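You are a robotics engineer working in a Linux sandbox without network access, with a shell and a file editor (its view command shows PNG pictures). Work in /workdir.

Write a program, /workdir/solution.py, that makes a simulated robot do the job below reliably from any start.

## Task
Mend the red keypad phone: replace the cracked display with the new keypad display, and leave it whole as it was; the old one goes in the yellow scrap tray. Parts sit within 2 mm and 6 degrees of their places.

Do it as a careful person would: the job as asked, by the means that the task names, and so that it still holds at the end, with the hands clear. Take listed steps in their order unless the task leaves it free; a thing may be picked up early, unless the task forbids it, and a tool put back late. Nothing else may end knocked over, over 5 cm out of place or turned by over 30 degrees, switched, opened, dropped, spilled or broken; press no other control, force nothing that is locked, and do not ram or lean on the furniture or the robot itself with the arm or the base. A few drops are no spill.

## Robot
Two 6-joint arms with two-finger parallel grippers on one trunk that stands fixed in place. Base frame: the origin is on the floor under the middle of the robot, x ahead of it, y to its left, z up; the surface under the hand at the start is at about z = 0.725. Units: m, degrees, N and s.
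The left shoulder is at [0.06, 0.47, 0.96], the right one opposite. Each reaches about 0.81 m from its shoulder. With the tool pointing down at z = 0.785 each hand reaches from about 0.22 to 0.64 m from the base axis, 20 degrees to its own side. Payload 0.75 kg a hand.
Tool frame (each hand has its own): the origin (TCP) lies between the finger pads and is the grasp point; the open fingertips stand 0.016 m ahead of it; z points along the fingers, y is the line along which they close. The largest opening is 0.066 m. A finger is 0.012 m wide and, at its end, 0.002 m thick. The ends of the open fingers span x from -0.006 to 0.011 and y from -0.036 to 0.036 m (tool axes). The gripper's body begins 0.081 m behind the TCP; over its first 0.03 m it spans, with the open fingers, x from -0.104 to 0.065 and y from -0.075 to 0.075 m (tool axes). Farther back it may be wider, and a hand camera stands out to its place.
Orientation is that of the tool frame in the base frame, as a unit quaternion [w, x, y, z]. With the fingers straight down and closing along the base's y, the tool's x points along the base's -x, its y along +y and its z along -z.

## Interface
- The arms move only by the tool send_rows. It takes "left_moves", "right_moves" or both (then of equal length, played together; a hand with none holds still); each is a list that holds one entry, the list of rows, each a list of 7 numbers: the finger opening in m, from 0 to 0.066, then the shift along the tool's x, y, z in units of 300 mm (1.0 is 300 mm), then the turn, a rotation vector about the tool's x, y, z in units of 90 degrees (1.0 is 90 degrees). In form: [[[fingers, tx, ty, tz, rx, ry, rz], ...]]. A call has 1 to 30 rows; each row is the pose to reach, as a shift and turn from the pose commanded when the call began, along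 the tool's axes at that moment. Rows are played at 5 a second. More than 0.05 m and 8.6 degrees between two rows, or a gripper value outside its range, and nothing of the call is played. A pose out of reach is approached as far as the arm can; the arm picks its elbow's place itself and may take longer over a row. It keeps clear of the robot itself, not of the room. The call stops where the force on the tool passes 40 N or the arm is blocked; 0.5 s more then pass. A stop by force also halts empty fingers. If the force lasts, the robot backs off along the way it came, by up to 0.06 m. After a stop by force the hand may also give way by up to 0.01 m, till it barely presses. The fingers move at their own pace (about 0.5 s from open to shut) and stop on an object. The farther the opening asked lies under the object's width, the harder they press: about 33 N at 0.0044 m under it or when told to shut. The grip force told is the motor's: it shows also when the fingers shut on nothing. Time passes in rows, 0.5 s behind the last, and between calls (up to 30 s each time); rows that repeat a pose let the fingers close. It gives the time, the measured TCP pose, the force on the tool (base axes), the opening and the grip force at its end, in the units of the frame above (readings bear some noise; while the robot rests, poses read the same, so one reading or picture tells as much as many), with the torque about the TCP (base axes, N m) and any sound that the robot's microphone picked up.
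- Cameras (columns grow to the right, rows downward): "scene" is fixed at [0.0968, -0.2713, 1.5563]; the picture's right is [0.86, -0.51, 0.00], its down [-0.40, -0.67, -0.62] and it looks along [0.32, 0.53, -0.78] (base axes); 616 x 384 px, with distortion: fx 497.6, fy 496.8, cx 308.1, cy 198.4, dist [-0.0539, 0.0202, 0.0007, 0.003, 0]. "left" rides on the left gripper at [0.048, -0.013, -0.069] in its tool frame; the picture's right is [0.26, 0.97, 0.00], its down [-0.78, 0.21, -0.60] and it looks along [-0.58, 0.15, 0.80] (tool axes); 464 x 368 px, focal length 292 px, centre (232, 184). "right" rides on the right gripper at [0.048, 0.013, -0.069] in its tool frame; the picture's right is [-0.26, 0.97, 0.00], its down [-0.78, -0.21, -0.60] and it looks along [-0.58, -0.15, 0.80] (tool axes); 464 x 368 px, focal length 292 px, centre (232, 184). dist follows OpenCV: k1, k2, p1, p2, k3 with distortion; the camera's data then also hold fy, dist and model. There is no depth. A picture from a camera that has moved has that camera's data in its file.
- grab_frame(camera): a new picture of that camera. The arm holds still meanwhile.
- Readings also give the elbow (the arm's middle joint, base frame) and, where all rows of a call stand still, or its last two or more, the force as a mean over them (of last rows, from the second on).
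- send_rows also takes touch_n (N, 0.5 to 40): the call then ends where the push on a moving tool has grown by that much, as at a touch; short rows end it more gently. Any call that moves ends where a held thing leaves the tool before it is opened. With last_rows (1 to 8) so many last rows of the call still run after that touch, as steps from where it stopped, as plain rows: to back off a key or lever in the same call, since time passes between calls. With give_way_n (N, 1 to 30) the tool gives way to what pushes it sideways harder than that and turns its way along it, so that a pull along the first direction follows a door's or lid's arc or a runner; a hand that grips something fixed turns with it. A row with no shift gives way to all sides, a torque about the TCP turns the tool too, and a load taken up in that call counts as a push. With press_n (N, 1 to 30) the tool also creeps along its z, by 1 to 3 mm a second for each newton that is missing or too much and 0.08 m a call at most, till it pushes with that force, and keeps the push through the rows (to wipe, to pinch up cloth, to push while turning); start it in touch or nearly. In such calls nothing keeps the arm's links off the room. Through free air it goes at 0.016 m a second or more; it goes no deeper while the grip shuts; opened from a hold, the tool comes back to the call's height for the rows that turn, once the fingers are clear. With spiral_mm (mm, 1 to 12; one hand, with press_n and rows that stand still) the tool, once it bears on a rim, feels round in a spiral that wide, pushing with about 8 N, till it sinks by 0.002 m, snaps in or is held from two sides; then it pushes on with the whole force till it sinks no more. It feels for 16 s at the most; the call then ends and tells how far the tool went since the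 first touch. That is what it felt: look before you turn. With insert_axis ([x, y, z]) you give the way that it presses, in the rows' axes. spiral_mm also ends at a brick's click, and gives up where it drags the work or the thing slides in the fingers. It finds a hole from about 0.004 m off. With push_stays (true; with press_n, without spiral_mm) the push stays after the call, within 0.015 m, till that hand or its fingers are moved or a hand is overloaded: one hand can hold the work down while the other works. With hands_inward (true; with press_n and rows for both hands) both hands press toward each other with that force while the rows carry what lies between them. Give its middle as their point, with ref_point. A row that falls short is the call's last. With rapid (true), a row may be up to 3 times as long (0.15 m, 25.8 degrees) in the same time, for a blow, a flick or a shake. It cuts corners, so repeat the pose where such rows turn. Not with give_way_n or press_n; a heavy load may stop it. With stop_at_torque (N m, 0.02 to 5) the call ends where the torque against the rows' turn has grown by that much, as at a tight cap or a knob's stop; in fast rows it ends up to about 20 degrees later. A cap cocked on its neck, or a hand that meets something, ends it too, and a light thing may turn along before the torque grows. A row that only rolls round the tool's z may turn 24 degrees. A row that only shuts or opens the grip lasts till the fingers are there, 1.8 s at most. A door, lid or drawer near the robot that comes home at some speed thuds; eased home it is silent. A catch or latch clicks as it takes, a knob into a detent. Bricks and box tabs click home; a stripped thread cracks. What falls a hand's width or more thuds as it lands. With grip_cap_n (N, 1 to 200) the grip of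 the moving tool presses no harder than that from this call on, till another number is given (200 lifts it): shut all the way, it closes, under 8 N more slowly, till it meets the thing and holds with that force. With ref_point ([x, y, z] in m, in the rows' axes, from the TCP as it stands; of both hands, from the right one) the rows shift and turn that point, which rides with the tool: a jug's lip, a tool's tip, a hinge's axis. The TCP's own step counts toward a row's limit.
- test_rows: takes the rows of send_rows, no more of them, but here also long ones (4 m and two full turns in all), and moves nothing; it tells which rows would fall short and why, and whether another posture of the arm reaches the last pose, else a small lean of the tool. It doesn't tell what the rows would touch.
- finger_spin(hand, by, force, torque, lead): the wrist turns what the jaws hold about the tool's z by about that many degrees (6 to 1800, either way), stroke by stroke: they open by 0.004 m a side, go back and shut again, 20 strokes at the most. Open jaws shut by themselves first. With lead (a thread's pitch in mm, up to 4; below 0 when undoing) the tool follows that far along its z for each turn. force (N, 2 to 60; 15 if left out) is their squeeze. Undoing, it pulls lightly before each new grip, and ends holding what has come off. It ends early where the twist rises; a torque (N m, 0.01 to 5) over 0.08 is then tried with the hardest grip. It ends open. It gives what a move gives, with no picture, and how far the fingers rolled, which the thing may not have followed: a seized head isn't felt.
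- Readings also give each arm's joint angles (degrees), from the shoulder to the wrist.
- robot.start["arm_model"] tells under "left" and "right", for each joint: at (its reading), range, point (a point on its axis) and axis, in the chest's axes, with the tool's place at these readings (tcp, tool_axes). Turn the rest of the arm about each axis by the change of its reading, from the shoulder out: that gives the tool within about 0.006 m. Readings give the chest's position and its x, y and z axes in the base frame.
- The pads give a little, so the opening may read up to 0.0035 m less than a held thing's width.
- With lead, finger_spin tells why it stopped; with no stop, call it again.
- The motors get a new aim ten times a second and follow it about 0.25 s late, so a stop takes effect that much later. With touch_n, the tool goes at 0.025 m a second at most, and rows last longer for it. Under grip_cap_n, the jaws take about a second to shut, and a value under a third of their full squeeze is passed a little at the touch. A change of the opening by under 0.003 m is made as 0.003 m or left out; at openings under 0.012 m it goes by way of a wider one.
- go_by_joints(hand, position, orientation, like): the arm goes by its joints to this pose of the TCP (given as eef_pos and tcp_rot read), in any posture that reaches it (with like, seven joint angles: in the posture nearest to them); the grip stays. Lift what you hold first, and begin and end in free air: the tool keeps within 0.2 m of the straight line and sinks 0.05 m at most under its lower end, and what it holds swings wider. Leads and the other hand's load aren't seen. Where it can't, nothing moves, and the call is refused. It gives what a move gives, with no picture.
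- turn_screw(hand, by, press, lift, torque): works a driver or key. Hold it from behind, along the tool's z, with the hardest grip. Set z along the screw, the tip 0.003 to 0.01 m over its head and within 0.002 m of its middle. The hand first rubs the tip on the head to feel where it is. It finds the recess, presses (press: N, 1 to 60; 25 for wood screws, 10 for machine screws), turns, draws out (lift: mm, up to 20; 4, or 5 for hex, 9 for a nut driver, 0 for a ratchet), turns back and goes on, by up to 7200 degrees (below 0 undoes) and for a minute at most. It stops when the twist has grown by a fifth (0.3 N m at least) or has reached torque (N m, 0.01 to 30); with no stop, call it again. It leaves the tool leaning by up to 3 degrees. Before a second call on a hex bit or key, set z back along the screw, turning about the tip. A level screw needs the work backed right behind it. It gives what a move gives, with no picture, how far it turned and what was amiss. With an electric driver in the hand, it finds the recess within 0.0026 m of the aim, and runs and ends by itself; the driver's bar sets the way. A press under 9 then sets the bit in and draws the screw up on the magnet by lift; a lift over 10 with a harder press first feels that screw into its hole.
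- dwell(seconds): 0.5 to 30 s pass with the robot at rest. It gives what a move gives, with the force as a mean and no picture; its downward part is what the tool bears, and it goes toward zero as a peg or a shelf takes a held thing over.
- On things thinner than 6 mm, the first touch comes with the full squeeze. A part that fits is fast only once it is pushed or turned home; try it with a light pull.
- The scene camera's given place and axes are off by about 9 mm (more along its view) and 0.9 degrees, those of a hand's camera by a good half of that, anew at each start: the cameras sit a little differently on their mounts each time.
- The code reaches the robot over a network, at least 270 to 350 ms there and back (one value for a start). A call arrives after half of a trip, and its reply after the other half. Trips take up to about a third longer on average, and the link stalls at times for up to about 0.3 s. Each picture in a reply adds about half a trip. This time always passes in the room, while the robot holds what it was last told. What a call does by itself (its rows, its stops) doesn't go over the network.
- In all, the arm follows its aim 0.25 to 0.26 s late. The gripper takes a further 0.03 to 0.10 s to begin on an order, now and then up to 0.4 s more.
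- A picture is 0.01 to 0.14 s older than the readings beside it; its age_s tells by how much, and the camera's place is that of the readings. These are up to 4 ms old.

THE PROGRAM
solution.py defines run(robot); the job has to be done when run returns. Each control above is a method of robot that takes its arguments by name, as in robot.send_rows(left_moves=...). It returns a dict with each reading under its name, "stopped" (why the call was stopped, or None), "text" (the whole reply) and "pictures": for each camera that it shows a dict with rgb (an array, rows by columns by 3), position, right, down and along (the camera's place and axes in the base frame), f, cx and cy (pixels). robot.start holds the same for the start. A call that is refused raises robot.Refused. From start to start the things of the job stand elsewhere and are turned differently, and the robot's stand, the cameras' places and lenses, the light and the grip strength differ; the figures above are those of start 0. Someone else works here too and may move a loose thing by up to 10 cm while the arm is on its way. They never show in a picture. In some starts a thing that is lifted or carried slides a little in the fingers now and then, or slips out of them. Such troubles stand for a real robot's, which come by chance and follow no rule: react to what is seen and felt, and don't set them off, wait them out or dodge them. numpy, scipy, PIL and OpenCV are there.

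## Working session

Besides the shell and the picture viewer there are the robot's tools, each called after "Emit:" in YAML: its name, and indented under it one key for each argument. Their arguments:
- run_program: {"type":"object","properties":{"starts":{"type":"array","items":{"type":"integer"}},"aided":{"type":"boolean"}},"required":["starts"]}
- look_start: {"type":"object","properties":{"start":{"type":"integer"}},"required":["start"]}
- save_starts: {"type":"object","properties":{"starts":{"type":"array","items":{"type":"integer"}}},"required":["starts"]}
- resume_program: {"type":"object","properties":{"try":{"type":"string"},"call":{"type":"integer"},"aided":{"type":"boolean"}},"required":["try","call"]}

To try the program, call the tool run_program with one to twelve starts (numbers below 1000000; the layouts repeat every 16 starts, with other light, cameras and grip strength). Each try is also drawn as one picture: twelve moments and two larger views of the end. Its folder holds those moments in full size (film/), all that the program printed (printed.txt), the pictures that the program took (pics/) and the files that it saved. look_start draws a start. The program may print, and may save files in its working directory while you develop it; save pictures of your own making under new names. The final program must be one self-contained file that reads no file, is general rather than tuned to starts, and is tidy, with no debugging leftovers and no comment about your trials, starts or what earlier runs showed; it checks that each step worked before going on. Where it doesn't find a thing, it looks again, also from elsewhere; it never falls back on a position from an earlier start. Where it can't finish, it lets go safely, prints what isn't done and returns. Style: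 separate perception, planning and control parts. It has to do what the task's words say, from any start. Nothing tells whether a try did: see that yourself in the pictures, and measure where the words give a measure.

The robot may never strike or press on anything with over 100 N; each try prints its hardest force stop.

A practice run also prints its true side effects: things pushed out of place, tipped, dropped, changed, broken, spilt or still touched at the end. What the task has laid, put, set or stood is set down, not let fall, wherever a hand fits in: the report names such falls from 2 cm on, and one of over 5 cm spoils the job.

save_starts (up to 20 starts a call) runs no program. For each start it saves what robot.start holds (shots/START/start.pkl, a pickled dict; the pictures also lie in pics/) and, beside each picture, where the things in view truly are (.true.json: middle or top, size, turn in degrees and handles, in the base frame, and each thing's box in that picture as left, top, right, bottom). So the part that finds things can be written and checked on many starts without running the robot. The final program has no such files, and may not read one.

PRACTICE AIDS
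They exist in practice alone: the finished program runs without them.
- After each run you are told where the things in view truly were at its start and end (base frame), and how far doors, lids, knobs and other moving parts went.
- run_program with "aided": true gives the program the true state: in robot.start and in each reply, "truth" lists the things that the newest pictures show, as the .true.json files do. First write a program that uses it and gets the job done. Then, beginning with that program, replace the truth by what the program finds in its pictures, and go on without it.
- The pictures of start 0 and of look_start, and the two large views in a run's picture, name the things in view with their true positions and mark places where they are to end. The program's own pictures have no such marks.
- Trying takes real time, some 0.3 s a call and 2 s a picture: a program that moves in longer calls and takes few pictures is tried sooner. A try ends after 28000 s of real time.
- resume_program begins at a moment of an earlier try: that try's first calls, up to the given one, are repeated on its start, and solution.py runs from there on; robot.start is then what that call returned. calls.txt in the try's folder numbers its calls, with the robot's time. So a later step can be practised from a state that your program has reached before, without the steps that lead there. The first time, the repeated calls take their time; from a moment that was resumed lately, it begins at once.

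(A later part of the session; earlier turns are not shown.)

```bash
cd /workdir && wc -l src/*.py dev/*.py dev/*.sh
```

```text
   152 src/a_geom.py
    93 src/b_parts.py
   182 src/b_plan.py
   268 src/b_see.py
   118 src/c_arm.py
   288 src/c_hand.py
   304 src/d_job.py
    45 dev/base.py
    31 dev/dbg.py
    37 dev/dbg2.py
    23 dev/e1.py
     7 dev/e10.py
     9 dev/e11.py
    17 dev/e12.py
     8 dev/e13.py
    11 dev/e14.py
    23 dev/e15.py
    13 dev/e16.py
    15 dev/e17.py
    10 dev/e18.py
    13 dev/e19.py
    25 dev/e2.py
    17 dev/e20.py
    18 dev/e21.py
    10 dev/e3.py
    29 dev/e30.py
    24 dev/e31.py
    21 dev/e4.py
    19 dev/e5.py
    14 dev/e6.py
    10 dev/e7.py
     6 dev/e8.py
    12 dev/e9.py
    33 dev/geo.py
    17 dev/grasps.py
    31 dev/kin.py
     1 dev/m0.py
    11 dev/m1.py
    22 dev/m2.py
    20 dev/mont.py
    35 dev/off.py
    19 dev/plot.py
   115 dev/rig.py
    54 dev/vis.py
     2 dev/build.sh
     5 dev/final.sh
     2 dev/last.sh
     5 dev/res.sh
     4 dev/sum.sh
  2248 total
```

```bash
cd /workdir && cat src/a_geom.py src/c_arm.py
```

```text
import functools
import itertools

import cv2
import numpy as np
from scipy.spatial.transform import Rotation


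# ---------------------------------------------------------------- geometry

def pose(rotation=None, position=(0.0, 0.0, 0.0)):
    m = np.eye(4)
    if rotation is not None:
        m[:3, :3] = rotation
    m[:3, 3] = position
    return m


def shift(x=0.0, y=0.0, z=0.0):
    return pose(None, (x, y, z))


def rotation_of(vector):
    return cv2.Rodrigues(np.array(vector, float))[0]


def vector_of(rotation):
    return Rotation.from_matrix(rotation).as_rotvec()


def turn(x=0.0, y=0.0, z=0.0):
    """A pure turn, given as a rotation vector in degrees."""
    return pose(rotation_of(np.radians([x, y, z])))


def inverse(m):
    return pose(m[:3, :3].T, -m[:3, :3].T @ m[:3, 3])


def to_pose(six):
    """Shift (mm) and rotation vector (degrees) as a pose."""
    return pose(rotation_of(np.radians(six[3:])), six[:3])


def to_six(m):
    return np.r_[m[:3, 3], np.degrees(vector_of(m[:3, :3]))]


def gap(a, b):
    """How far pose `a` is shifted (mm) and turned (degrees) from `b`, along the axes in which both are given."""
    return np.r_[a[:3, 3] - b[:3, 3], np.degrees(vector_of(a[:3, :3] @ b[:3, :3].T))]


def between(a, b, most_shift, most_turn):
    """Poses in even steps from after `a` up to `b`."""
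    way = to_six(inverse(a) @ b)
    count = int(max(np.linalg.norm(way[:3]) / most_shift, np.linalg.norm(way[3:]) / most_turn)) + 1
    return [a @ to_pose(way * (k + 1) / count) for k in range(count)]


def apply(m, points):
    return np.asarray(points, float) @ m[:3, :3].T + m[:3, 3]


def square_up(matrix):
    u, _, vt = np.linalg.svd(matrix)
    return u @ vt


def unit(v):
    return v / (np.linalg.norm(v, axis=-1, keepdims=True) + 1e-12)


def heading(m):
    return np.degrees(np.arctan2(m[1, 0], m[0, 0]))


def slant(m):
    return np.degrees(np.arccos(np.clip(m[2, 2], -1, 1)))


def least_squares(residuals, x, rounds=6):
    x = np.array(x, float)
    for _ in range(rounds):
        r = residuals(x)
        jac = np.array([(residuals(x + 1e-4 * e) - r) / 1e-4 for e in np.eye(len(x))]).T
        step = np.linalg.lstsq(jac, -r, rcond=None)[0]
        x += step
        if np.abs(step).max() < 1e-3:
            break
    return x


TIP = shift(3.4, 0.0, 16.0)
FINGER_HALF, FINGER_THICK, WIDE_OPEN = 4.86, 2.25, 66.0


class Kinematics:
    """Pose of the point between the fingertips for six joint angles (degrees), and back."""

    def __init__(self, start, hand):
        model = start["arm_model"][hand]
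        self.moving = [i for i, axis in enumerate(model["axis"]) if np.linalg.norm(axis) > 0.5]
        chest = np.array(start["chest position"])
        self.rest = np.array(model["at"])[self.moving]
        self.range = np.array(model["range"])[self.moving]
        self.points = (np.array(model["point"])[self.moving] + chest) * 1000
        self.axes = unit(np.array(model["axis"])[self.moving])
        self.tip = pose(square_up(np.array(model["tool_axes"]).T), (model["tcp"] + chest) * 1000) @ TIP
        self.shoulder = self.points[1]
        self.wrist = apply(inverse(self.tip), self.points[4])
        self.span = np.linalg.norm(self.points[2] - self.shoulder) + np.linalg.norm(self.points[4] - self.points[2])

    def chain(self, joints):
        """The fingertips' pose, and each joint's axis and a point on it."""
        m, axes, points = np.eye(4), [], []
        for axis, point, angle in zip(self.axes, self.points, np.radians(joints - self.rest)):
            axes.append(m[:3, :3] @ axis)
            points.append(apply(m, point))
            r = rotation_of(axis * angle)
            m = m @ pose(r, point - r @ point)
        return m @ self.tip, np.array(axes), np.array(points)

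    def forward(self, joints):
        return self.chain(joints)[0]

    def joints_for(self, target, near):
        joints = np.array(near, float)
        for _ in range(60):
            m, axes, points = self.chain(joints)
            miss = gap(target, m)
            if np.abs(miss).max() < 1e-4:
                break
            jac = np.vstack([np.radians(np.cross(axes, m[:3, 3] - points)).T, axes.T])
            step = np.linalg.solve(jac.T @ jac + 1e-4 * np.eye(6), jac.T @ miss)
            joints += step * min(1.0, 12.0 / np.abs(step).max())
        return joints

    def torques(self, joints, force):
        """The joints' torques (N m) for a force (N) at the fingertips."""
        tip, axes, points = self.chain(joints)
        return (axes * np.cross(tip[:3, 3] - points, force)).sum(1) / 1000

    def loads(self, joints):
        """How much of the arm's own weight (kg m) each joint bears."""
        tip, axes, points = self.chain(joints)
        masses = ((0.7, points[2], 2), (0.8, points[4], 4), (1.0, apply(tip, (0, 0, -130)), 6))
        return sum((np.arange(6) < borne_by) * (axes * np.cross(place - points, (0, 0, -mass))).sum(1)
                   for mass, place, borne_by in masses) / 1000

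    def spare_reach(self, target):
        return self.span - np.linalg.norm(apply(target, self.wrist) - self.shoulder)


# ----------------------------------------------------------------- control

class Arm:
    """Moves one arm in the frame of its own readings, making up for its soft joints.

    A joint hangs off its command by as much as its load makes it sag, and its friction
    lets it follow only once the command is a further way (the slack) beyond that.
    """

    SAG = np.array([0.0, 1.15, 1.1, 4.0, 1.2, 0.0])  # degrees for each kg m
    SLACK = np.array([0.3, 0.19, 0.44, 0.17, 0.14, 0.31])  # degrees
    LOADED_SLACK = np.array([0.0, 0.56, 0.0, 0.0, 0.0, 0.0])  # degrees for each kg m
    STIFFNESS = np.array([1.0, 4.1, 3.0, 0.6, 1.6, 0.5])  # N m for each degree

    def __init__(self, robot, name):
        self.robot, self.name = robot, name
        self.kin = Kinematics(robot.start, name)
        self.fingers = WIDE_OPEN
        self.snaps = 0
        self.take_reading(robot.start)
        self.command, self.doubt = self.tip, 10.0
        self.rest()

    def rest(self):
        self.aim, self.sense = self.joints, np.zeros(6)

    def take_reading(self, reply):
        w, x, y, z = reply[self.name + "_tcp_rot"]
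        tool = pose(Rotation.from_quat([x, y, z, w]).as_matrix(), np.array(reply[self.name + "_eef_pos"]) * 1000)
        self.tip = tool @ TIP
        self.joints = self.kin.joints_for(self.tip, np.array(reply[self.name + "_joint angles"])[self.kin.moving])
        self.opening = reply[self.name + "_opening"] * 1000
        self.snaps += any(line.startswith("heard") and "snap" in line for line in reply["text"].splitlines())
        self.force = np.array(reply[self.name + "_ft_force"]); self.reply = reply  #DEV
        if extra(reply) and reply["time_s"] > 0: log('      TEXT', extra(reply))  #DEV

    def call(self, control, **arguments):
        try:
            reply = control(**arguments)
        except self.robot.Refused as refusal:
            raise Trouble(f"a move was refused ({refusal})") from refusal
        self.take_reading(reply)
        return reply

    def command_for(self, joints, sense=0.0, force=(0.0, 0.0, 0.0)):
        """The pose to command for the joints to reach these angles, each moving the way that `sense` tells."""
        loads = self.kin.loads(joints)
        slack = self.SLACK + self.LOADED_SLACK * np.abs(loads)
        push = self.kin.torques(joints, force) / self.STIFFNESS
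        return self.kin.forward(joints - self.SAG * loads + sense * slack + push)

    def play(self, tips, **options):
        """Commands these poses of the fingertips, one to a row; a step too long for a row is split."""
        steps = []
        for last, tip in zip([self.command] + tips, tips):
            steps += between(last, tip, 40.0, 7.0)
        while steps:
            back = TIP @ inverse(self.command)
            sixes = [to_six(back @ tip @ inverse(TIP)) for tip in steps[:30]]
            rows = [[self.fingers / 1000, *(six[:3] / 300).tolist(), *(six[3:] / 90).tolist()] for six in sixes]
            reply = self.call(self.robot.send_rows, **{self.name + "_moves": [rows]}, **options)
            self.command, steps = steps[len(rows) - 1], steps[len(rows):]
            if reply["stopped"] or "out of reach" in reply["text"]:
                self.command, self.doubt = self.command_for(self.joints), 10.0
                self.rest()
                if self.fingers > 0 and "left the tool" in reply["text"]:
                    return False
                raise Trouble(f"a move ended early ({reply['stopped'] or 'out of reach'})")
        return True

    def set_fingers(self, opening, **options):
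        self.fingers = min(float(opening), WIDE_OPEN)
        self.play([self.command] * 3, **options)

    def relax(self):
        """Takes off whatever the arm pushes with."""
        self.play([self.command_for(self.joints)] * 2)
        self.rest()

    def jump(self, tip, like):
        """Goes through free air by the joints, into the posture nearest to `like`."""
        tool = tip @ inverse(TIP)
        x, y, z, w = Rotation.from_matrix(tool[:3, :3]).as_quat().tolist()
        self.call(self.robot.go_by_joints, hand=self.name, position=(tool[:3, 3] / 1000).tolist(),
                  orientation=[w, x, y, z], like=np.insert(like, 2, 0.0).tolist())
        self.command, self.doubt = tip, 0.1
        self.rest()

    def move(self, goals, pace, free):
        """Goes in straight lines through sets of joint angles and ends with every joint in the middle of its slack.

        What a move that ends in free air misses by tells how far the commanded pose is mistaken.
        """
        last, tips = self.joints, []
        for goal in goals:
            for step in between(self.kin.forward(last), self.kin.forward(goal), pace, 4.5):
                joints = self.kin.joints_for(step, last)
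                tips.append(self.command_for(joints, np.clip((joints - last) / 0.04, -1, 1)))
                last = joints
            tips.append(tips[-1])
        whole = self.play(tips + [self.command_for(last)])
        self.rest()
        if free and whole:
            miss = to_six(inverse(self.kin.forward(last)) @ self.tip)
            gain, most = self.doubt / (1 + self.doubt), 2 * (1 + self.doubt)
            self.command = self.command @ to_pose(gain * np.clip(miss, -most, most))
            self.doubt = gain + 0.02

    def trace(self, path, forces):
        """Goes through a path of joint angles while it pushes with the given forces (N, base axes)."""
        tips = []
        for joints, force in zip(path, forces):
            self.sense = np.clip(self.sense + (joints - self.aim) / 0.04, -1, 1)
            self.aim = joints
            tips.append(self.command_for(joints, self.sense, force))
        self.play(tips)
```

```bash
cd /workdir && cat src/c_hand.py src/d_job.py
```

```text
TABLE_HEIGHT = 727.0
TRAVEL_HEIGHT = 45.0
HOVER = 16.0
GRIP_TOLERANCE = np.array([1.8, 1.2, 0.4, 0.6, 1.2, 0.7])
RETIRED_POSTURE = np.array([20.0, 0.0, 100.0, 0.0, 80.0, 20.0])
FIRST_TOUCH, SQUEEZE = 5.0, 25.0
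RESTING = (4, 4, 3, 1.5, 1.5, 4)
IN_FINGERS = (3, 1.5, 3, 3, 6, 1.5)


class Hand:
    """An arm with its camera: looks at things and handles them, in the bench's frame."""

    def __init__(self, robot, name):
        self.robot, self.name = robot, name
        self.arm = Arm(robot, name)
        self.mount = inverse(View(robot.start["pictures"][name]).camera) @ self.arm.tip
        self.bearings = None
        self.at_work = self.calibrated = False
        self.held = self.grasp = None

    # Looking

    def tip(self):
        return self.bearings.tip(self.arm.joints)

    def camera(self):
        return self.tip() @ inverse(self.mount)

    def snapshot(self):
        return dev_picture(self)  #DEV
        return View(self.robot.grab_frame(camera=self.name)["pictures"][self.name])

    def picture(self, of=None):
        """A view in which the fingers, and whatever else they hold than the thing looked for, are marked as in the way."""
        view = self.snapshot()
        view.hide_fingers(self.mount, self.arm.opening)
        if self.held and self.held is not of:
            view.hidden |= view.shadow_of(apply(self.mount @ self.grasp, self.held.corners * (1.2, 1, 1)))
        return view

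    def calibrate(self):
        """Finds, once, how the camera sits on the hand. Tells whether that is known."""
        if not self.calibrated:
            view = self.snapshot()
            match = find_mount(view, self.mount, self.arm.opening)
            log('   mount', to_six(inverse(self.mount) @ match.pose), '%.2f %d' % (match.share, match.seen), view.spread); dev_save(view)  #DEV
            if match.share > 0.7:
                self.mount, self.calibrated = match.pose, True
        return self.calibrated

    def find_bench(self, closed):
        """Takes bearings on the vice, which may be some centimetres from where it is expected. Tells whether it was seen."""
        view, model = self.picture(), phone_edges if closed else bench_edges
        expected = inverse(self.camera())
        starts = [expected] + [m for m, _ in view.sweep(model, expected, 110, 2.0)]
        starts = [m @ turn(z=yaw) for m in starts for yaw in (0, 180)
                  if closed or (inverse(expected) @ m @ turn(z=yaw))[0, 0] > 0]
        matches = [view.fit(model, m, (20, 20, 20, 5, 5, 5), (16, 10, 6, 4, 3, 3)) for m in starts]
        match = max(matches, key=lambda m: m.seen * m.share)
        log('   bench', to_six(inverse(expected) @ match.pose), '%.2f %d' % (match.share, match.seen), sorted(int(m.seen * m.share) for m in matches)); view.fit(model, match.pose, (1,) * 6, (3,)); view.fits = view.fits[-1:]; dev_save(view)  #DEV
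        if match.share < 0.7 or match.seen < 120:
            return False
        if not self.bearings.sightings or np.linalg.norm((match.pose - expected)[:3, 3]) > 12:
            bench = level(self.arm.tip @ inverse(self.mount) @ match.pose)
            self.bearings = Bearings(self.arm.kin, shift(z=TABLE_HEIGHT - bench[2, 3]) @ bench)
        self.bearings.add(self.arm.joints, inverse(match.pose) @ self.mount)
        return True

    def measure(self, thing, guess, sigma, spans):
        """The pose of a thing near `guess`, or None. Over the phone the same picture corrects the bearings."""
        view = self.picture(thing)
        bench = inverse(self.camera())
        start = view.scan(thing.edges, bench @ guess, spans, 1.0)
        match = view.fit(thing.edges, bench @ guess, sigma, (6, 4, 3, 3), start=start)
        note = '%.2f %d' % (match.share, match.seen)  #DEV
        if abs(self.tip()[1, 3]) < 40 and match.good():
            hidden = view.shadow_of(apply(match.pose, thing.corners * (1.1, 1, 1)))
            vice = view.fit(bench_edges, bench, (2, 2, 2, 0.5, 0.5, 0.5), (8, 5, 3, 3), hidden)
            note += ' / %.2f %d dpred %s' % (vice.share, vice.seen, (inverse(vice.pose) @ self.mount)[:3, 3] - self.tip()[:3, 3])  #DEV
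            if vice.good():
                self.bearings.add(self.arm.joints, inverse(vice.pose) @ self.mount)
        dev_save(view); found = self.camera() @ match.pose  #DEV
        log('   ', view.name, thing.name[:7], 'off' if in_phone(found) else 'at', to_six(inverse(thing.seat) @ found if in_phone(found) else found), note)  #DEV
        return self.camera() @ match.pose if match.good() else None

    def see(self, thing, guess, span=5):
        where = self.measure(thing, guess, RESTING, (span, span, 0))
        if where is None:
            raise Trouble(f"the {thing.name} is not where it was expected")
        return where

    def see_held(self):
        """Measures anew how the held part sits in the fingers, and returns its pose."""
        self.check_hold()
        where = self.measure(self.held, self.tip() @ self.grasp, IN_FINGERS, (7, 1, 4))
        if where is None:
            raise Trouble(f"the {self.held.name} is not seen in the fingers")
        self.grasp = inverse(self.tip()) @ where
        log('        grasp', to_six(inverse(self.grasp) @ turn(x=180)), 'op %.1f' % self.arm.opening, 'F', self.arm.force)  #DEV
        return where

    def holds(self):
        return self.held is not None and -4.5 < self.arm.opening - self.held.size[1] < 1.5

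    def check_hold(self):
        if not self.holds():
            raise Trouble(f"the fingers do not hold the {self.held.name}")

    # Moving

    def move(self, *tips, pace=20.0, free=True):
        self.arm.move([self.bearings.joints_for(tip, self.arm.joints) for tip in tips], pace, free)

    def trace(self, steps):
        """Goes through steps of a fingertip pose and a force to push with."""
        path = [self.bearings.joints_for(tip, self.arm.joints) for tip, _ in steps]
        self.arm.trace(path, [self.bearings.bench[:3, :3] @ force for _, force in steps])

    def lowest(self, tip):
        """The height of the lowest point of the fingers and of what they hold, with the fingertips at `tip`."""
        points = block(-FINGER_HALF, FINGER_HALF, self.arm.opening / 2, 0.0, 0.0)
        if self.held:
            points = np.vstack([points, apply(self.grasp, self.held.corners)])
        return apply(tip, points)[:, 2].min()

    def rise(self, height=TRAVEL_HEIGHT, pace=8.0):
        """Goes straight up till the fingers and what they hold are at a height."""
        goal = shift(z=height - self.lowest(self.tip())) @ self.tip()
        for _ in range(5):
            if self.lowest(self.tip()) > height - 3:
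                return
            self.move(goal, pace=pace)
            log('        rise', gap(self.tip(), goal))  #DEV
        raise Trouble(f"the {self.name} hand does not come up")

    def travel(self, tip):
        """Goes, clear of all on the mat, to a pose or to over it."""
        self.rise()
        goal = shift(z=max(0.0, TRAVEL_HEIGHT - self.lowest(tip))) @ tip
        self.move(goal)
        log('        travel', gap(self.tip(), goal))  #DEV

    def settle(self, tip, tolerance, tries=6):
        """Moves till the fingertips are within `tolerance` (mm and degrees, bench axes) of a pose, or held up.

        Each try comes in anew from behind and above, since a joint that hardly moves ends anywhere in its slack.
        """
        held_up = 0
        for _ in range(tries):
            self.move(shift(-4, 0, 4) @ tip, tip, pace=8.0)
            miss = gap(self.tip(), tip)
            log('        settle', miss)  #DEV
            held_up = held_up + 1 if miss[2] > 2.5 else 0
            if (np.abs(miss) < tolerance).all() or held_up == 2:
                break

    def go_and_look(self, tip):
        """Goes to a viewpoint, with the fingers wide open."""
        if not self.at_work:
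            joints = self.bearings.joints_for(shift(z=40) @ tip, WORKING_POSTURE)
            self.arm.jump(self.arm.kin.forward(joints), joints)
            self.at_work = True
        self.rise()
        self.arm.fingers = WIDE_OPEN
        self.travel(tip)

    def retire(self, ahead=340.0, aside=0.8):
        """Goes up and aside, out of the other arm's way."""
        kin = self.arm.kin
        if self.at_work:
            self.rise(110.0, pace=20.0)
        tip = shift(ahead, aside * kin.shoulder[1], kin.shoulder[2] + 20) @ turn(y=180)
        self.arm.jump(tip, kin.joints_for(tip, RETIRED_POSTURE))
        self.at_work = False

    # Handling

    def hover(self, part, where, grip):
        """Brings the open fingers over a part that lies near `where`; returns its pose."""
        self.rise()
        self.arm.fingers = min(part.size[1] + 9, WIDE_OPEN)
        self.travel(shift(z=HOVER) @ grip.on(where))
        where = self.see(part, where, 20)
        off = np.abs(gap(self.tip(), shift(z=HOVER) @ grip.on(where)))
        if off[:3].max() > 6 or off[3:].max() > 4:
            self.move(shift(z=HOVER) @ grip.on(where), pace=10.0)
            where = self.see(part, where, 20)
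        return where

    def take(self, part, where, grip):
        """Grips the part over which the hand hovers, and lifts it."""
        self.settle(shift(z=part.size[2] + 2) @ grip.on(where), (2, 1.8, 2, 1, 1, 1))
        where = self.see(part, where)
        for _ in range(3):
            self.settle(grip.on(where), GRIP_TOLERANCE, tries=8)
            where = self.see(part, where)
            off = (np.abs(gap(self.tip(), grip.on(where))) / GRIP_TOLERANCE).max()
            if off < 1.3 or off > 6:
                break
        if off > 3:
            raise Trouble(f"the fingers do not get round the {part.name}")
        self.held, self.grasp = part, inverse(self.tip()) @ where
        log('        before', to_six(inverse(self.grasp) @ turn(x=180)))  #DEV
        for force in (FIRST_TOUCH, SQUEEZE):
            self.arm.set_fingers(0, grip_cap_n=force)
        self.check_hold()
        self.rise(self.lowest(self.tip()) + 13, pace=3.0)
        self.see_held()

    def let_go(self):
        """Opens the fingers and lifts them off the part; returns where it should lie."""
        part, where = self.held, self.tip() @ self.grasp
        self.arm.relax()
        self.held = None
        self.arm.set_fingers(part.size[1] + 7)
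        self.rise(self.lowest(self.tip()) + HOVER, pace=5.0)
        return where

    def carry(self, place):
        """Brings the held part over a place."""
        self.travel(place @ inverse(self.grasp))
        self.see_held()

    def set_down(self, place):
        """Lowers the held part from over `place` till it rests there, and lets go."""
        tip = place @ inverse(self.grasp)
        self.settle(shift(z=10) @ tip, (2, 1.5, 2, 1, 1, 1), tries=2)
        self.move(shift(z=3) @ tip, pace=4.0, free=False)
        for depth in (1, 3, 5, 7):
            self.move(shift(z=-depth) @ tip, pace=2.0, free=False)
            log('        down', gap(self.tip(), tip), self.arm.force)  #DEV
            if gap(self.tip(), tip)[2] > 1.5 - depth:
                break
        return self.let_go()

    def insert(self, flush):
        """Works the held part into its place in the phone, far end first, and lets go.

        It is set down tilted and short of its place, swept from side to side till that end
        drops between the walls, slid home and laid flat.
        """
        part = self.held
        short, home = -1.6 * part.slide, 0.4 * part.slide
        down, along = np.array([0.0, 0.0, -1.0]), np.array([part.slide, 0.0, 0.0])

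        def at(x, y=0.0, z=0.0, pitch=part.tilt, yaw=0.0):
            rise = part.size[0] / 2 * np.sin(np.radians(pitch))
            return part.seat @ shift(x, y, z + rise) @ turn(y=pitch, z=yaw) @ inverse(self.grasp)

        self.travel(at(short, z=part.depth + 8))
        self.see_held()
        for _ in range(4):
            self.move(at(short, z=part.depth + 8), pace=8.0)
            self.see_held()
            self.settle(at(short, z=part.depth + 3), (1.0, 1.0, 1.2, 0.5, 0.7, 0.35))
            self.see_held()
            self.trace([(at(short, z=z), down * 2 * (z < 0.1)) for z in np.linspace(part.depth + 2, 0, 6)]
                       + [(at(short, y), down * 2.5) for y in 1.8 * np.sin(np.arange(1, 13) * np.pi / 6)]
                       + [(at(x), down * 2.5 + along) for x in (short / 2, 0, home, home)])
            heights = corner_heights(part, self.see_held()) - flush
            log('      tilted', heights)  #DEV
            if heights[2:].max() < 0.6 * part.depth:
                break
        pitches = np.r_[np.linspace(part.tilt, 0, 13)[1:], np.zeros(5)]
        self.trace([(at(home, 0.5 * np.sin(i * np.pi / 2), 0.0, pitch, 0.4 * np.sin(i * np.pi / 3)), down * 4 + along)
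                    for i, pitch in enumerate(pitches)])
        log('      flat', corner_heights(part, self.see_held()) - flush)  #DEV
        return self.let_go()

    def press(self, part, where, grip):
        """Pushes a part home with a fingertip on each of its sides. Tells whether it snapped."""
        corner = np.clip(grip.lean / 4, -1, 1) * FINGER_HALF * grip.tip[0, 0]
        touch = level(where) @ shift(corner, 0, part.size[2] - part.foot) @ grip.tip
        self.arm.fingers = 2 * part.rails - FINGER_THICK
        self.move(shift(z=10) @ touch)
        self.settle(shift(z=3.5) @ touch, (1.5, 0.8, 1.5, 0.7, 1.5, 1.5))
        snaps = self.arm.snaps
        self.trace([(shift(z=z) @ touch, np.zeros(3)) for z in (2, 1, 0)])
        for force in (8, 14, 19, 24, 28):
            self.trace([(shift(z=-0.6) @ touch, np.array([0, 0, -force * share])) for share in (0.8, 1, 1)])
            log('      press', force, self.arm.force, gap(self.tip(), touch))  #DEV
            if self.arm.snaps > snaps:
                break
        self.rise(self.lowest(touch) + HOVER, pace=5.0)
        return self.arm.snaps > snaps


# --------------------------------------------------------------------- job

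LOOKOUTS = [(0, -130), (0, 130), (0, 0), (-70, -220), (70, -220), (70, -80), (-70, -80), (-70, 80), (70, 80), (70, 220), (-70, 220)]
UNDER = {BEZEL: NEW_DISPLAY, COVER: KEYS}
FLUSH, UNSNAPPED = 0.7, 2.2
MOST_TROUBLES = 14
MOST_TROUBLES = 5  #DEV


def shows_cracks(view, where):
    """Whether the screen of the display at `where` (camera frame) is broken up by cracks."""
    spots = np.stack(np.meshgrid(np.arange(-15, 16.0), np.arange(-11, 12.0), [4.9]), -1)[:, :, 0]
    shade = view.sample(view.image, view.project(apply(where, spots))).mean(2)
    return (shade - cv2.GaussianBlur(shade, (0, 0), 1.5)).std() > 0.05 * shade.mean()


def spot(view, bench, thing, point, others):
    """The pose of a thing that a picture shows round `point` on the bench (camera frame), or None.

    What lies at the places of the `others` is not taken for it.
    """
    frames = [(shift(*point, 0 if thing is TRAY else 3), 150)]
    if thing is not TRAY and abs(point[1]) < 70:
        frames += [(shift(z=28), 60), (shift(z=12), 80)]
    matches = [view.fit(thing.edges, start, (5, 5, 1.5 if thing is TRAY else 6, 2, 2, 5), (6, 4, 3, 3))
               for frame, span in frames for start, score in view.sweep(thing.edges, bench @ frame, span, 2.0) if score > 0.35]
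    log('   spot', view.name, thing.name, [(to_six(inverse(bench) @ m.pose).round(), '%.2f %.2f' % (m.share, m.whole)) for m in matches if m.good()])  #DEV
    matches = [m for m in matches if m.good() and m.share > 0.75 and m.whole > 0.5
               and not any(np.linalg.norm((inverse(bench) @ m.pose - other)[:2, 3]) < 12 for other in others)
               and not any(rival.whole > m.whole and np.linalg.norm((rival.pose - m.pose)[:3, 3]) < 25 for rival in matches)]
    if thing in (OLD_DISPLAY, NEW_DISPLAY):
        matches = [m for m in matches if shows_cracks(view, m.pose) == (thing is OLD_DISPLAY)]
    return inverse(bench) @ max(matches, key=lambda m: m.whole).pose if matches else None


class Repair:
    """The steps of the job, and what is known of where the loose things are."""

    def __init__(self, robot):
        self.robot = robot
        self.hands = [Hand(robot, "left"), Hand(robot, "right")]
        self.places = {part: part.seat for part in (COVER, KEYS, BEZEL, OLD_DISPLAY)}
        self.unsure = {NEW_DISPLAY, TRAY}
        self.flush = {}
        self.plan = Planner(self.hands, self.places)
        self.to_do = ([(self.survey, TRAY, "find the {}"), (self.survey, NEW_DISPLAY, "find the {}")]
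                      + [(self.take_off, part, "take off the {}") for part in (COVER, KEYS, BEZEL)]
                      + [(self.scrap, OLD_DISPLAY, "lay the {} in the scrap tray")]
                      + [(self.fit, part, "fit the {}") for part in (NEW_DISPLAY, BEZEL, KEYS, COVER)])

    # Finding things

    def overviews(self):
        """Pictures of the table: the first at hand, then others with the arms in one place after another."""
        yield View(self.robot.start["pictures"]["scene"])
        for ahead, aside in ((340, 0.8), (300, 1.3), (420, 1.2), (330, 0.45)):
            for hand in self.hands:
                hand.retire(ahead, aside)
            for camera in ("scene", "left", "right"):
                yield View(self.robot.grab_frame(camera=camera)["pictures"][camera])

    def find_phone(self):
        for view in self.overviews():
            found, score = view.sweep(phone_edges, inverse(view.camera) @ shift(450, 0, TABLE_HEIGHT), 320, 4.0)[0]
            log('   scene %.2f' % score, to_six(view.camera @ found))  #DEV
            if score < 0.6:
                continue
            for hand in self.hands:
                hand.bearings = Bearings(hand.arm.kin, view.camera @ found)
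            grip = self.plan.fitting(COVER, COVER.seat)
            if grip and self.bring_in(grip.hand):
                return
        raise Trouble("the phone is not to be found")

    def worker(self):
        return next((hand for hand in self.hands if hand.at_work), None)

    def bring_in(self, hand):
        """Brings a hand over the phone, the other one out of its way. Tells whether it has its bearings."""
        other = next(h for h in self.hands if h is not hand)
        log('USE', hand.name)  #DEV
        if not hand.at_work:
            other.retire()
        if other.bearings.sightings and not hand.bearings.sightings:
            hand.bearings = Bearings(hand.arm.kin, other.bearings.bench)
        closed = height_over_seat(COVER, self.places[COVER]) < 3
        for point, distance in (((0, 0, 0), 110), ((0, 45, 0), 150), ((0, -45, 0), 130)):
            tip = self.plan.viewpoint(hand, point, distance)
            if tip is not None:
                hand.go_and_look(tip)
                if hand.calibrate() and hand.find_bench(closed):
                    return True
        hand.retire()
        return False

    def use(self, hand):
        if not hand.at_work and not self.bring_in(hand):
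            raise Trouble(f"the {hand.name} hand does not get its bearings")

    def locate(self, thing):
        """Where a thing is; if that is in doubt, it is looked for, from one place after another."""
        if thing not in self.unsure:
            return self.places[thing]
        others = [where for other, where in self.places.items()
                  if other not in self.unsure and TRAY not in (thing, other) and not in_phone(where)]
        for point in ([self.places[thing][:2, 3]] if thing in self.places else []) + LOOKOUTS:
            hands = sorted(self.hands, key=lambda hand: not hand.at_work)
            hand = next((hand for hand in hands if self.plan.viewpoint(hand, (*point, 0), 130) is not None), None)
            if hand is None:
                continue
            self.use(hand)
            tip = self.plan.viewpoint(hand, (*point, 0), 130)
            if tip is None:
                continue
            hand.go_and_look(tip)
            view = hand.picture()
            where = spot(view, inverse(hand.camera()), thing, point, others)
            dev_save(view)  #DEV
            if where is not None:
                self.unsure.discard(thing)
                self.places[thing] = where
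                return where
        raise Trouble(f"the {thing.name} is not to be found")

    def confirm(self, hand, thing, guess, span=6):
        """Looks at a thing from where the hand is. Tells whether it was seen near `guess`."""
        where = hand.measure(thing, guess, RESTING, (span, span, 0))
        self.places[thing] = guess if where is None else where
        if where is None:
            self.unsure.add(thing)
        return where is not None

    # Handling things

    def planned(self, plan, part):
        """Makes a plan and brings in the hand that it names; plans again once that hand knows its bearings."""
        for _ in range(3):
            result = plan(part, self.locate(part))
            if result is None:
                return None
            hand = (result[0] if isinstance(result, tuple) else result).hand
            if hand.at_work:
                return result
            self.use(hand)
        return None

    def hover(self, part, grip):
        """Looks at a part from just over it. The first look in the phone tells how it reads when it is home."""
        where = self.places[part] = grip.hand.hover(part, self.places[part], grip)
        if part is not NEW_DISPLAY and height_over_seat(part, where) < 1.4:
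            self.flush.setdefault(part, corner_heights(part, where))
        return where

    def flush_of(self, part):
        return self.flush.get(OLD_DISPLAY if part is NEW_DISPLAY else part, 0.3)

    def height(self, part):
        return height_over_seat(part, self.places[part], self.flush_of(part))

    def put_down(self, hand, place):
        part = hand.held
        if not self.confirm(hand, part, hand.set_down(place), 8):
            raise Trouble(f"the {part.name} is not where it was set down")

    def park(self, part):
        """Sets a part down on a free spot of the mat."""
        plan = self.planned(self.plan.parking, part)
        if plan is None:
            raise Trouble(f"no hand can lay the {part.name} aside")
        grip, place = plan
        log('PARK', part.name, grip.hand.name, grip.lean, place[:2, 3], *self.plan.note)  #DEV
        grip.hand.take(part, self.hover(part, grip), grip)
        grip.hand.carry(place)
        self.put_down(grip.hand, place)

    def pick_up(self, part, plan):
        """Takes a part in the grip that `plan` gives; where there is none, by way of the mat."""
        grip = self.planned(plan, part)
        if grip is None:
            self.park(part)
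            grip = self.planned(plan, part)
        if grip is None:
            raise Trouble(f"no hand can take the {part.name} where it has to go")
        log('PICK', part.name, grip.hand.name, grip.lean, *self.plan.note)  #DEV
        grip.hand.take(part, self.hover(part, grip), grip)
        return grip

    def inspect(self, part):
        """Takes a close look at a part in the phone; returns the grip in which the hand stands over it."""
        grip = self.planned(self.plan.fitting, part)
        if grip is None:
            raise Trouble(f"no hand reaches the {part.name}")
        self.hover(part, grip)
        return grip

    # The steps: each looks at how things stand and does what is left, so it can be taken again

    def survey(self, thing):
        if not self.worker():
            self.find_phone()
        self.locate(thing)

    def take_off(self, part):
        where = self.locate(part)
        if where[2, 3] > 3 or slant(where) > 3:
            self.park(part)

    def scrap(self, part):
        if in_tray(self.locate(part), self.locate(TRAY)):
            return
        hand = self.pick_up(part, self.plan.scrapping).hand
        place = self.plan.place_in_tray(part, hand)
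        for _ in range(2):
            if place is None:
                raise Trouble(f"the {part.name} cannot be laid in the tray from this grip")
            hand.carry(place)
            if not self.confirm(hand, TRAY, self.places[TRAY], 12):
                raise Trouble("the scrap tray is not where it was")
            aimed, place = place, self.plan.place_in_tray(part, hand)
            if place is not None and np.abs(gap(place, aimed)).max() < 15:
                break
        self.put_down(hand, aimed if place is None else place)
        self.confirm(hand, TRAY, self.places[TRAY], 12)
        if not in_tray(self.places[part], self.locate(TRAY)):
            raise Trouble(f"the {part.name} is not in the tray")

    def fit(self, part):
        """Puts a part in the phone. One that only seems to stand high is left to the next snap to decide."""
        if UNDER.get(part) in self.unsure:
            self.take_off(part)
            self.fit(UNDER[part])
        grip = self.inspect(part) if in_phone(self.locate(part)) else None
        for _ in range(3):
            if self.height(part) < (UNSNAPPED if part.rails else FLUSH):
                break
            grip = self.pick_up(part, self.plan.fitting)
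            self.places[part] = grip.hand.see(part, grip.hand.insert(self.flush_of(part)))
            log('      released', corner_heights(part, self.places[part]) - self.flush_of(part), 'flush', self.flush_of(part))  #DEV
        allowed = UNSNAPPED
        if part.rails and self.height(part) < UNSNAPPED:
            allowed = 1.5 * FLUSH if grip.hand.press(part, self.places[part], grip) else FLUSH
            self.places[part] = grip.hand.see(part, self.places[part])
            log('      pressed', allowed, corner_heights(part, self.places[part]) - self.flush_of(part))  #DEV
        if self.height(part) > allowed:
            if part.rails:
                self.unsure.add(UNDER[part])
            raise Trouble(f"the {part.name} does not go home")

    # Keeping at it

    def unload(self):
        """Frees the working hand: puts what it still holds back where it took it, and rises."""
        hand = self.worker()
        if hand and hand.held:
            part = hand.held
            self.unsure.add(part)
            if hand.holds():
                hand.travel(self.places[part] @ inverse(hand.grasp))
                self.places[part] = hand.set_down(self.places[part])
            else:
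                self.places[part] = hand.let_go()
        if hand:
            hand.rise()

    def carry_out(self):
        troubles = 0
        while self.to_do and troubles <= MOST_TROUBLES:
            step, thing, _ = self.to_do[0]
            dev_step(self)  #DEV
            try:
                self.unload()
                step(thing)
                self.to_do.pop(0)
            except Trouble as trouble:
                print(f"trouble: {trouble}")
                log('TROUBLE', trouble); dev_truth(self)  #DEV
                troubles += 1
                self.unsure.add(thing)

    def withdraw(self):
        for _ in range(3):
            try:
                self.unload()
                if self.worker():
                    self.worker().retire()
                return
            except Trouble as trouble:
                print(f"trouble: {trouble}")


def run(robot):
    robot = Robot(robot)  #DEV
    repair = dev_resume(robot) or Repair(robot)  #DEV
    #FINAL repair = Repair(robot)
    try:
        repair.carry_out()
    except Exception: import traceback; log(traceback.format_exc())  #DEV
    finally:
        repair.withdraw()
    for _, thing, words in repair.to_do:
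        print("not done:", words.format(thing.name))
    log('END', 'DONE' if not repair.to_do else 'NOT DONE', 'calls', robot.calls, 'real %d' % (time.time() - _BEAT[1]))  #DEV
```

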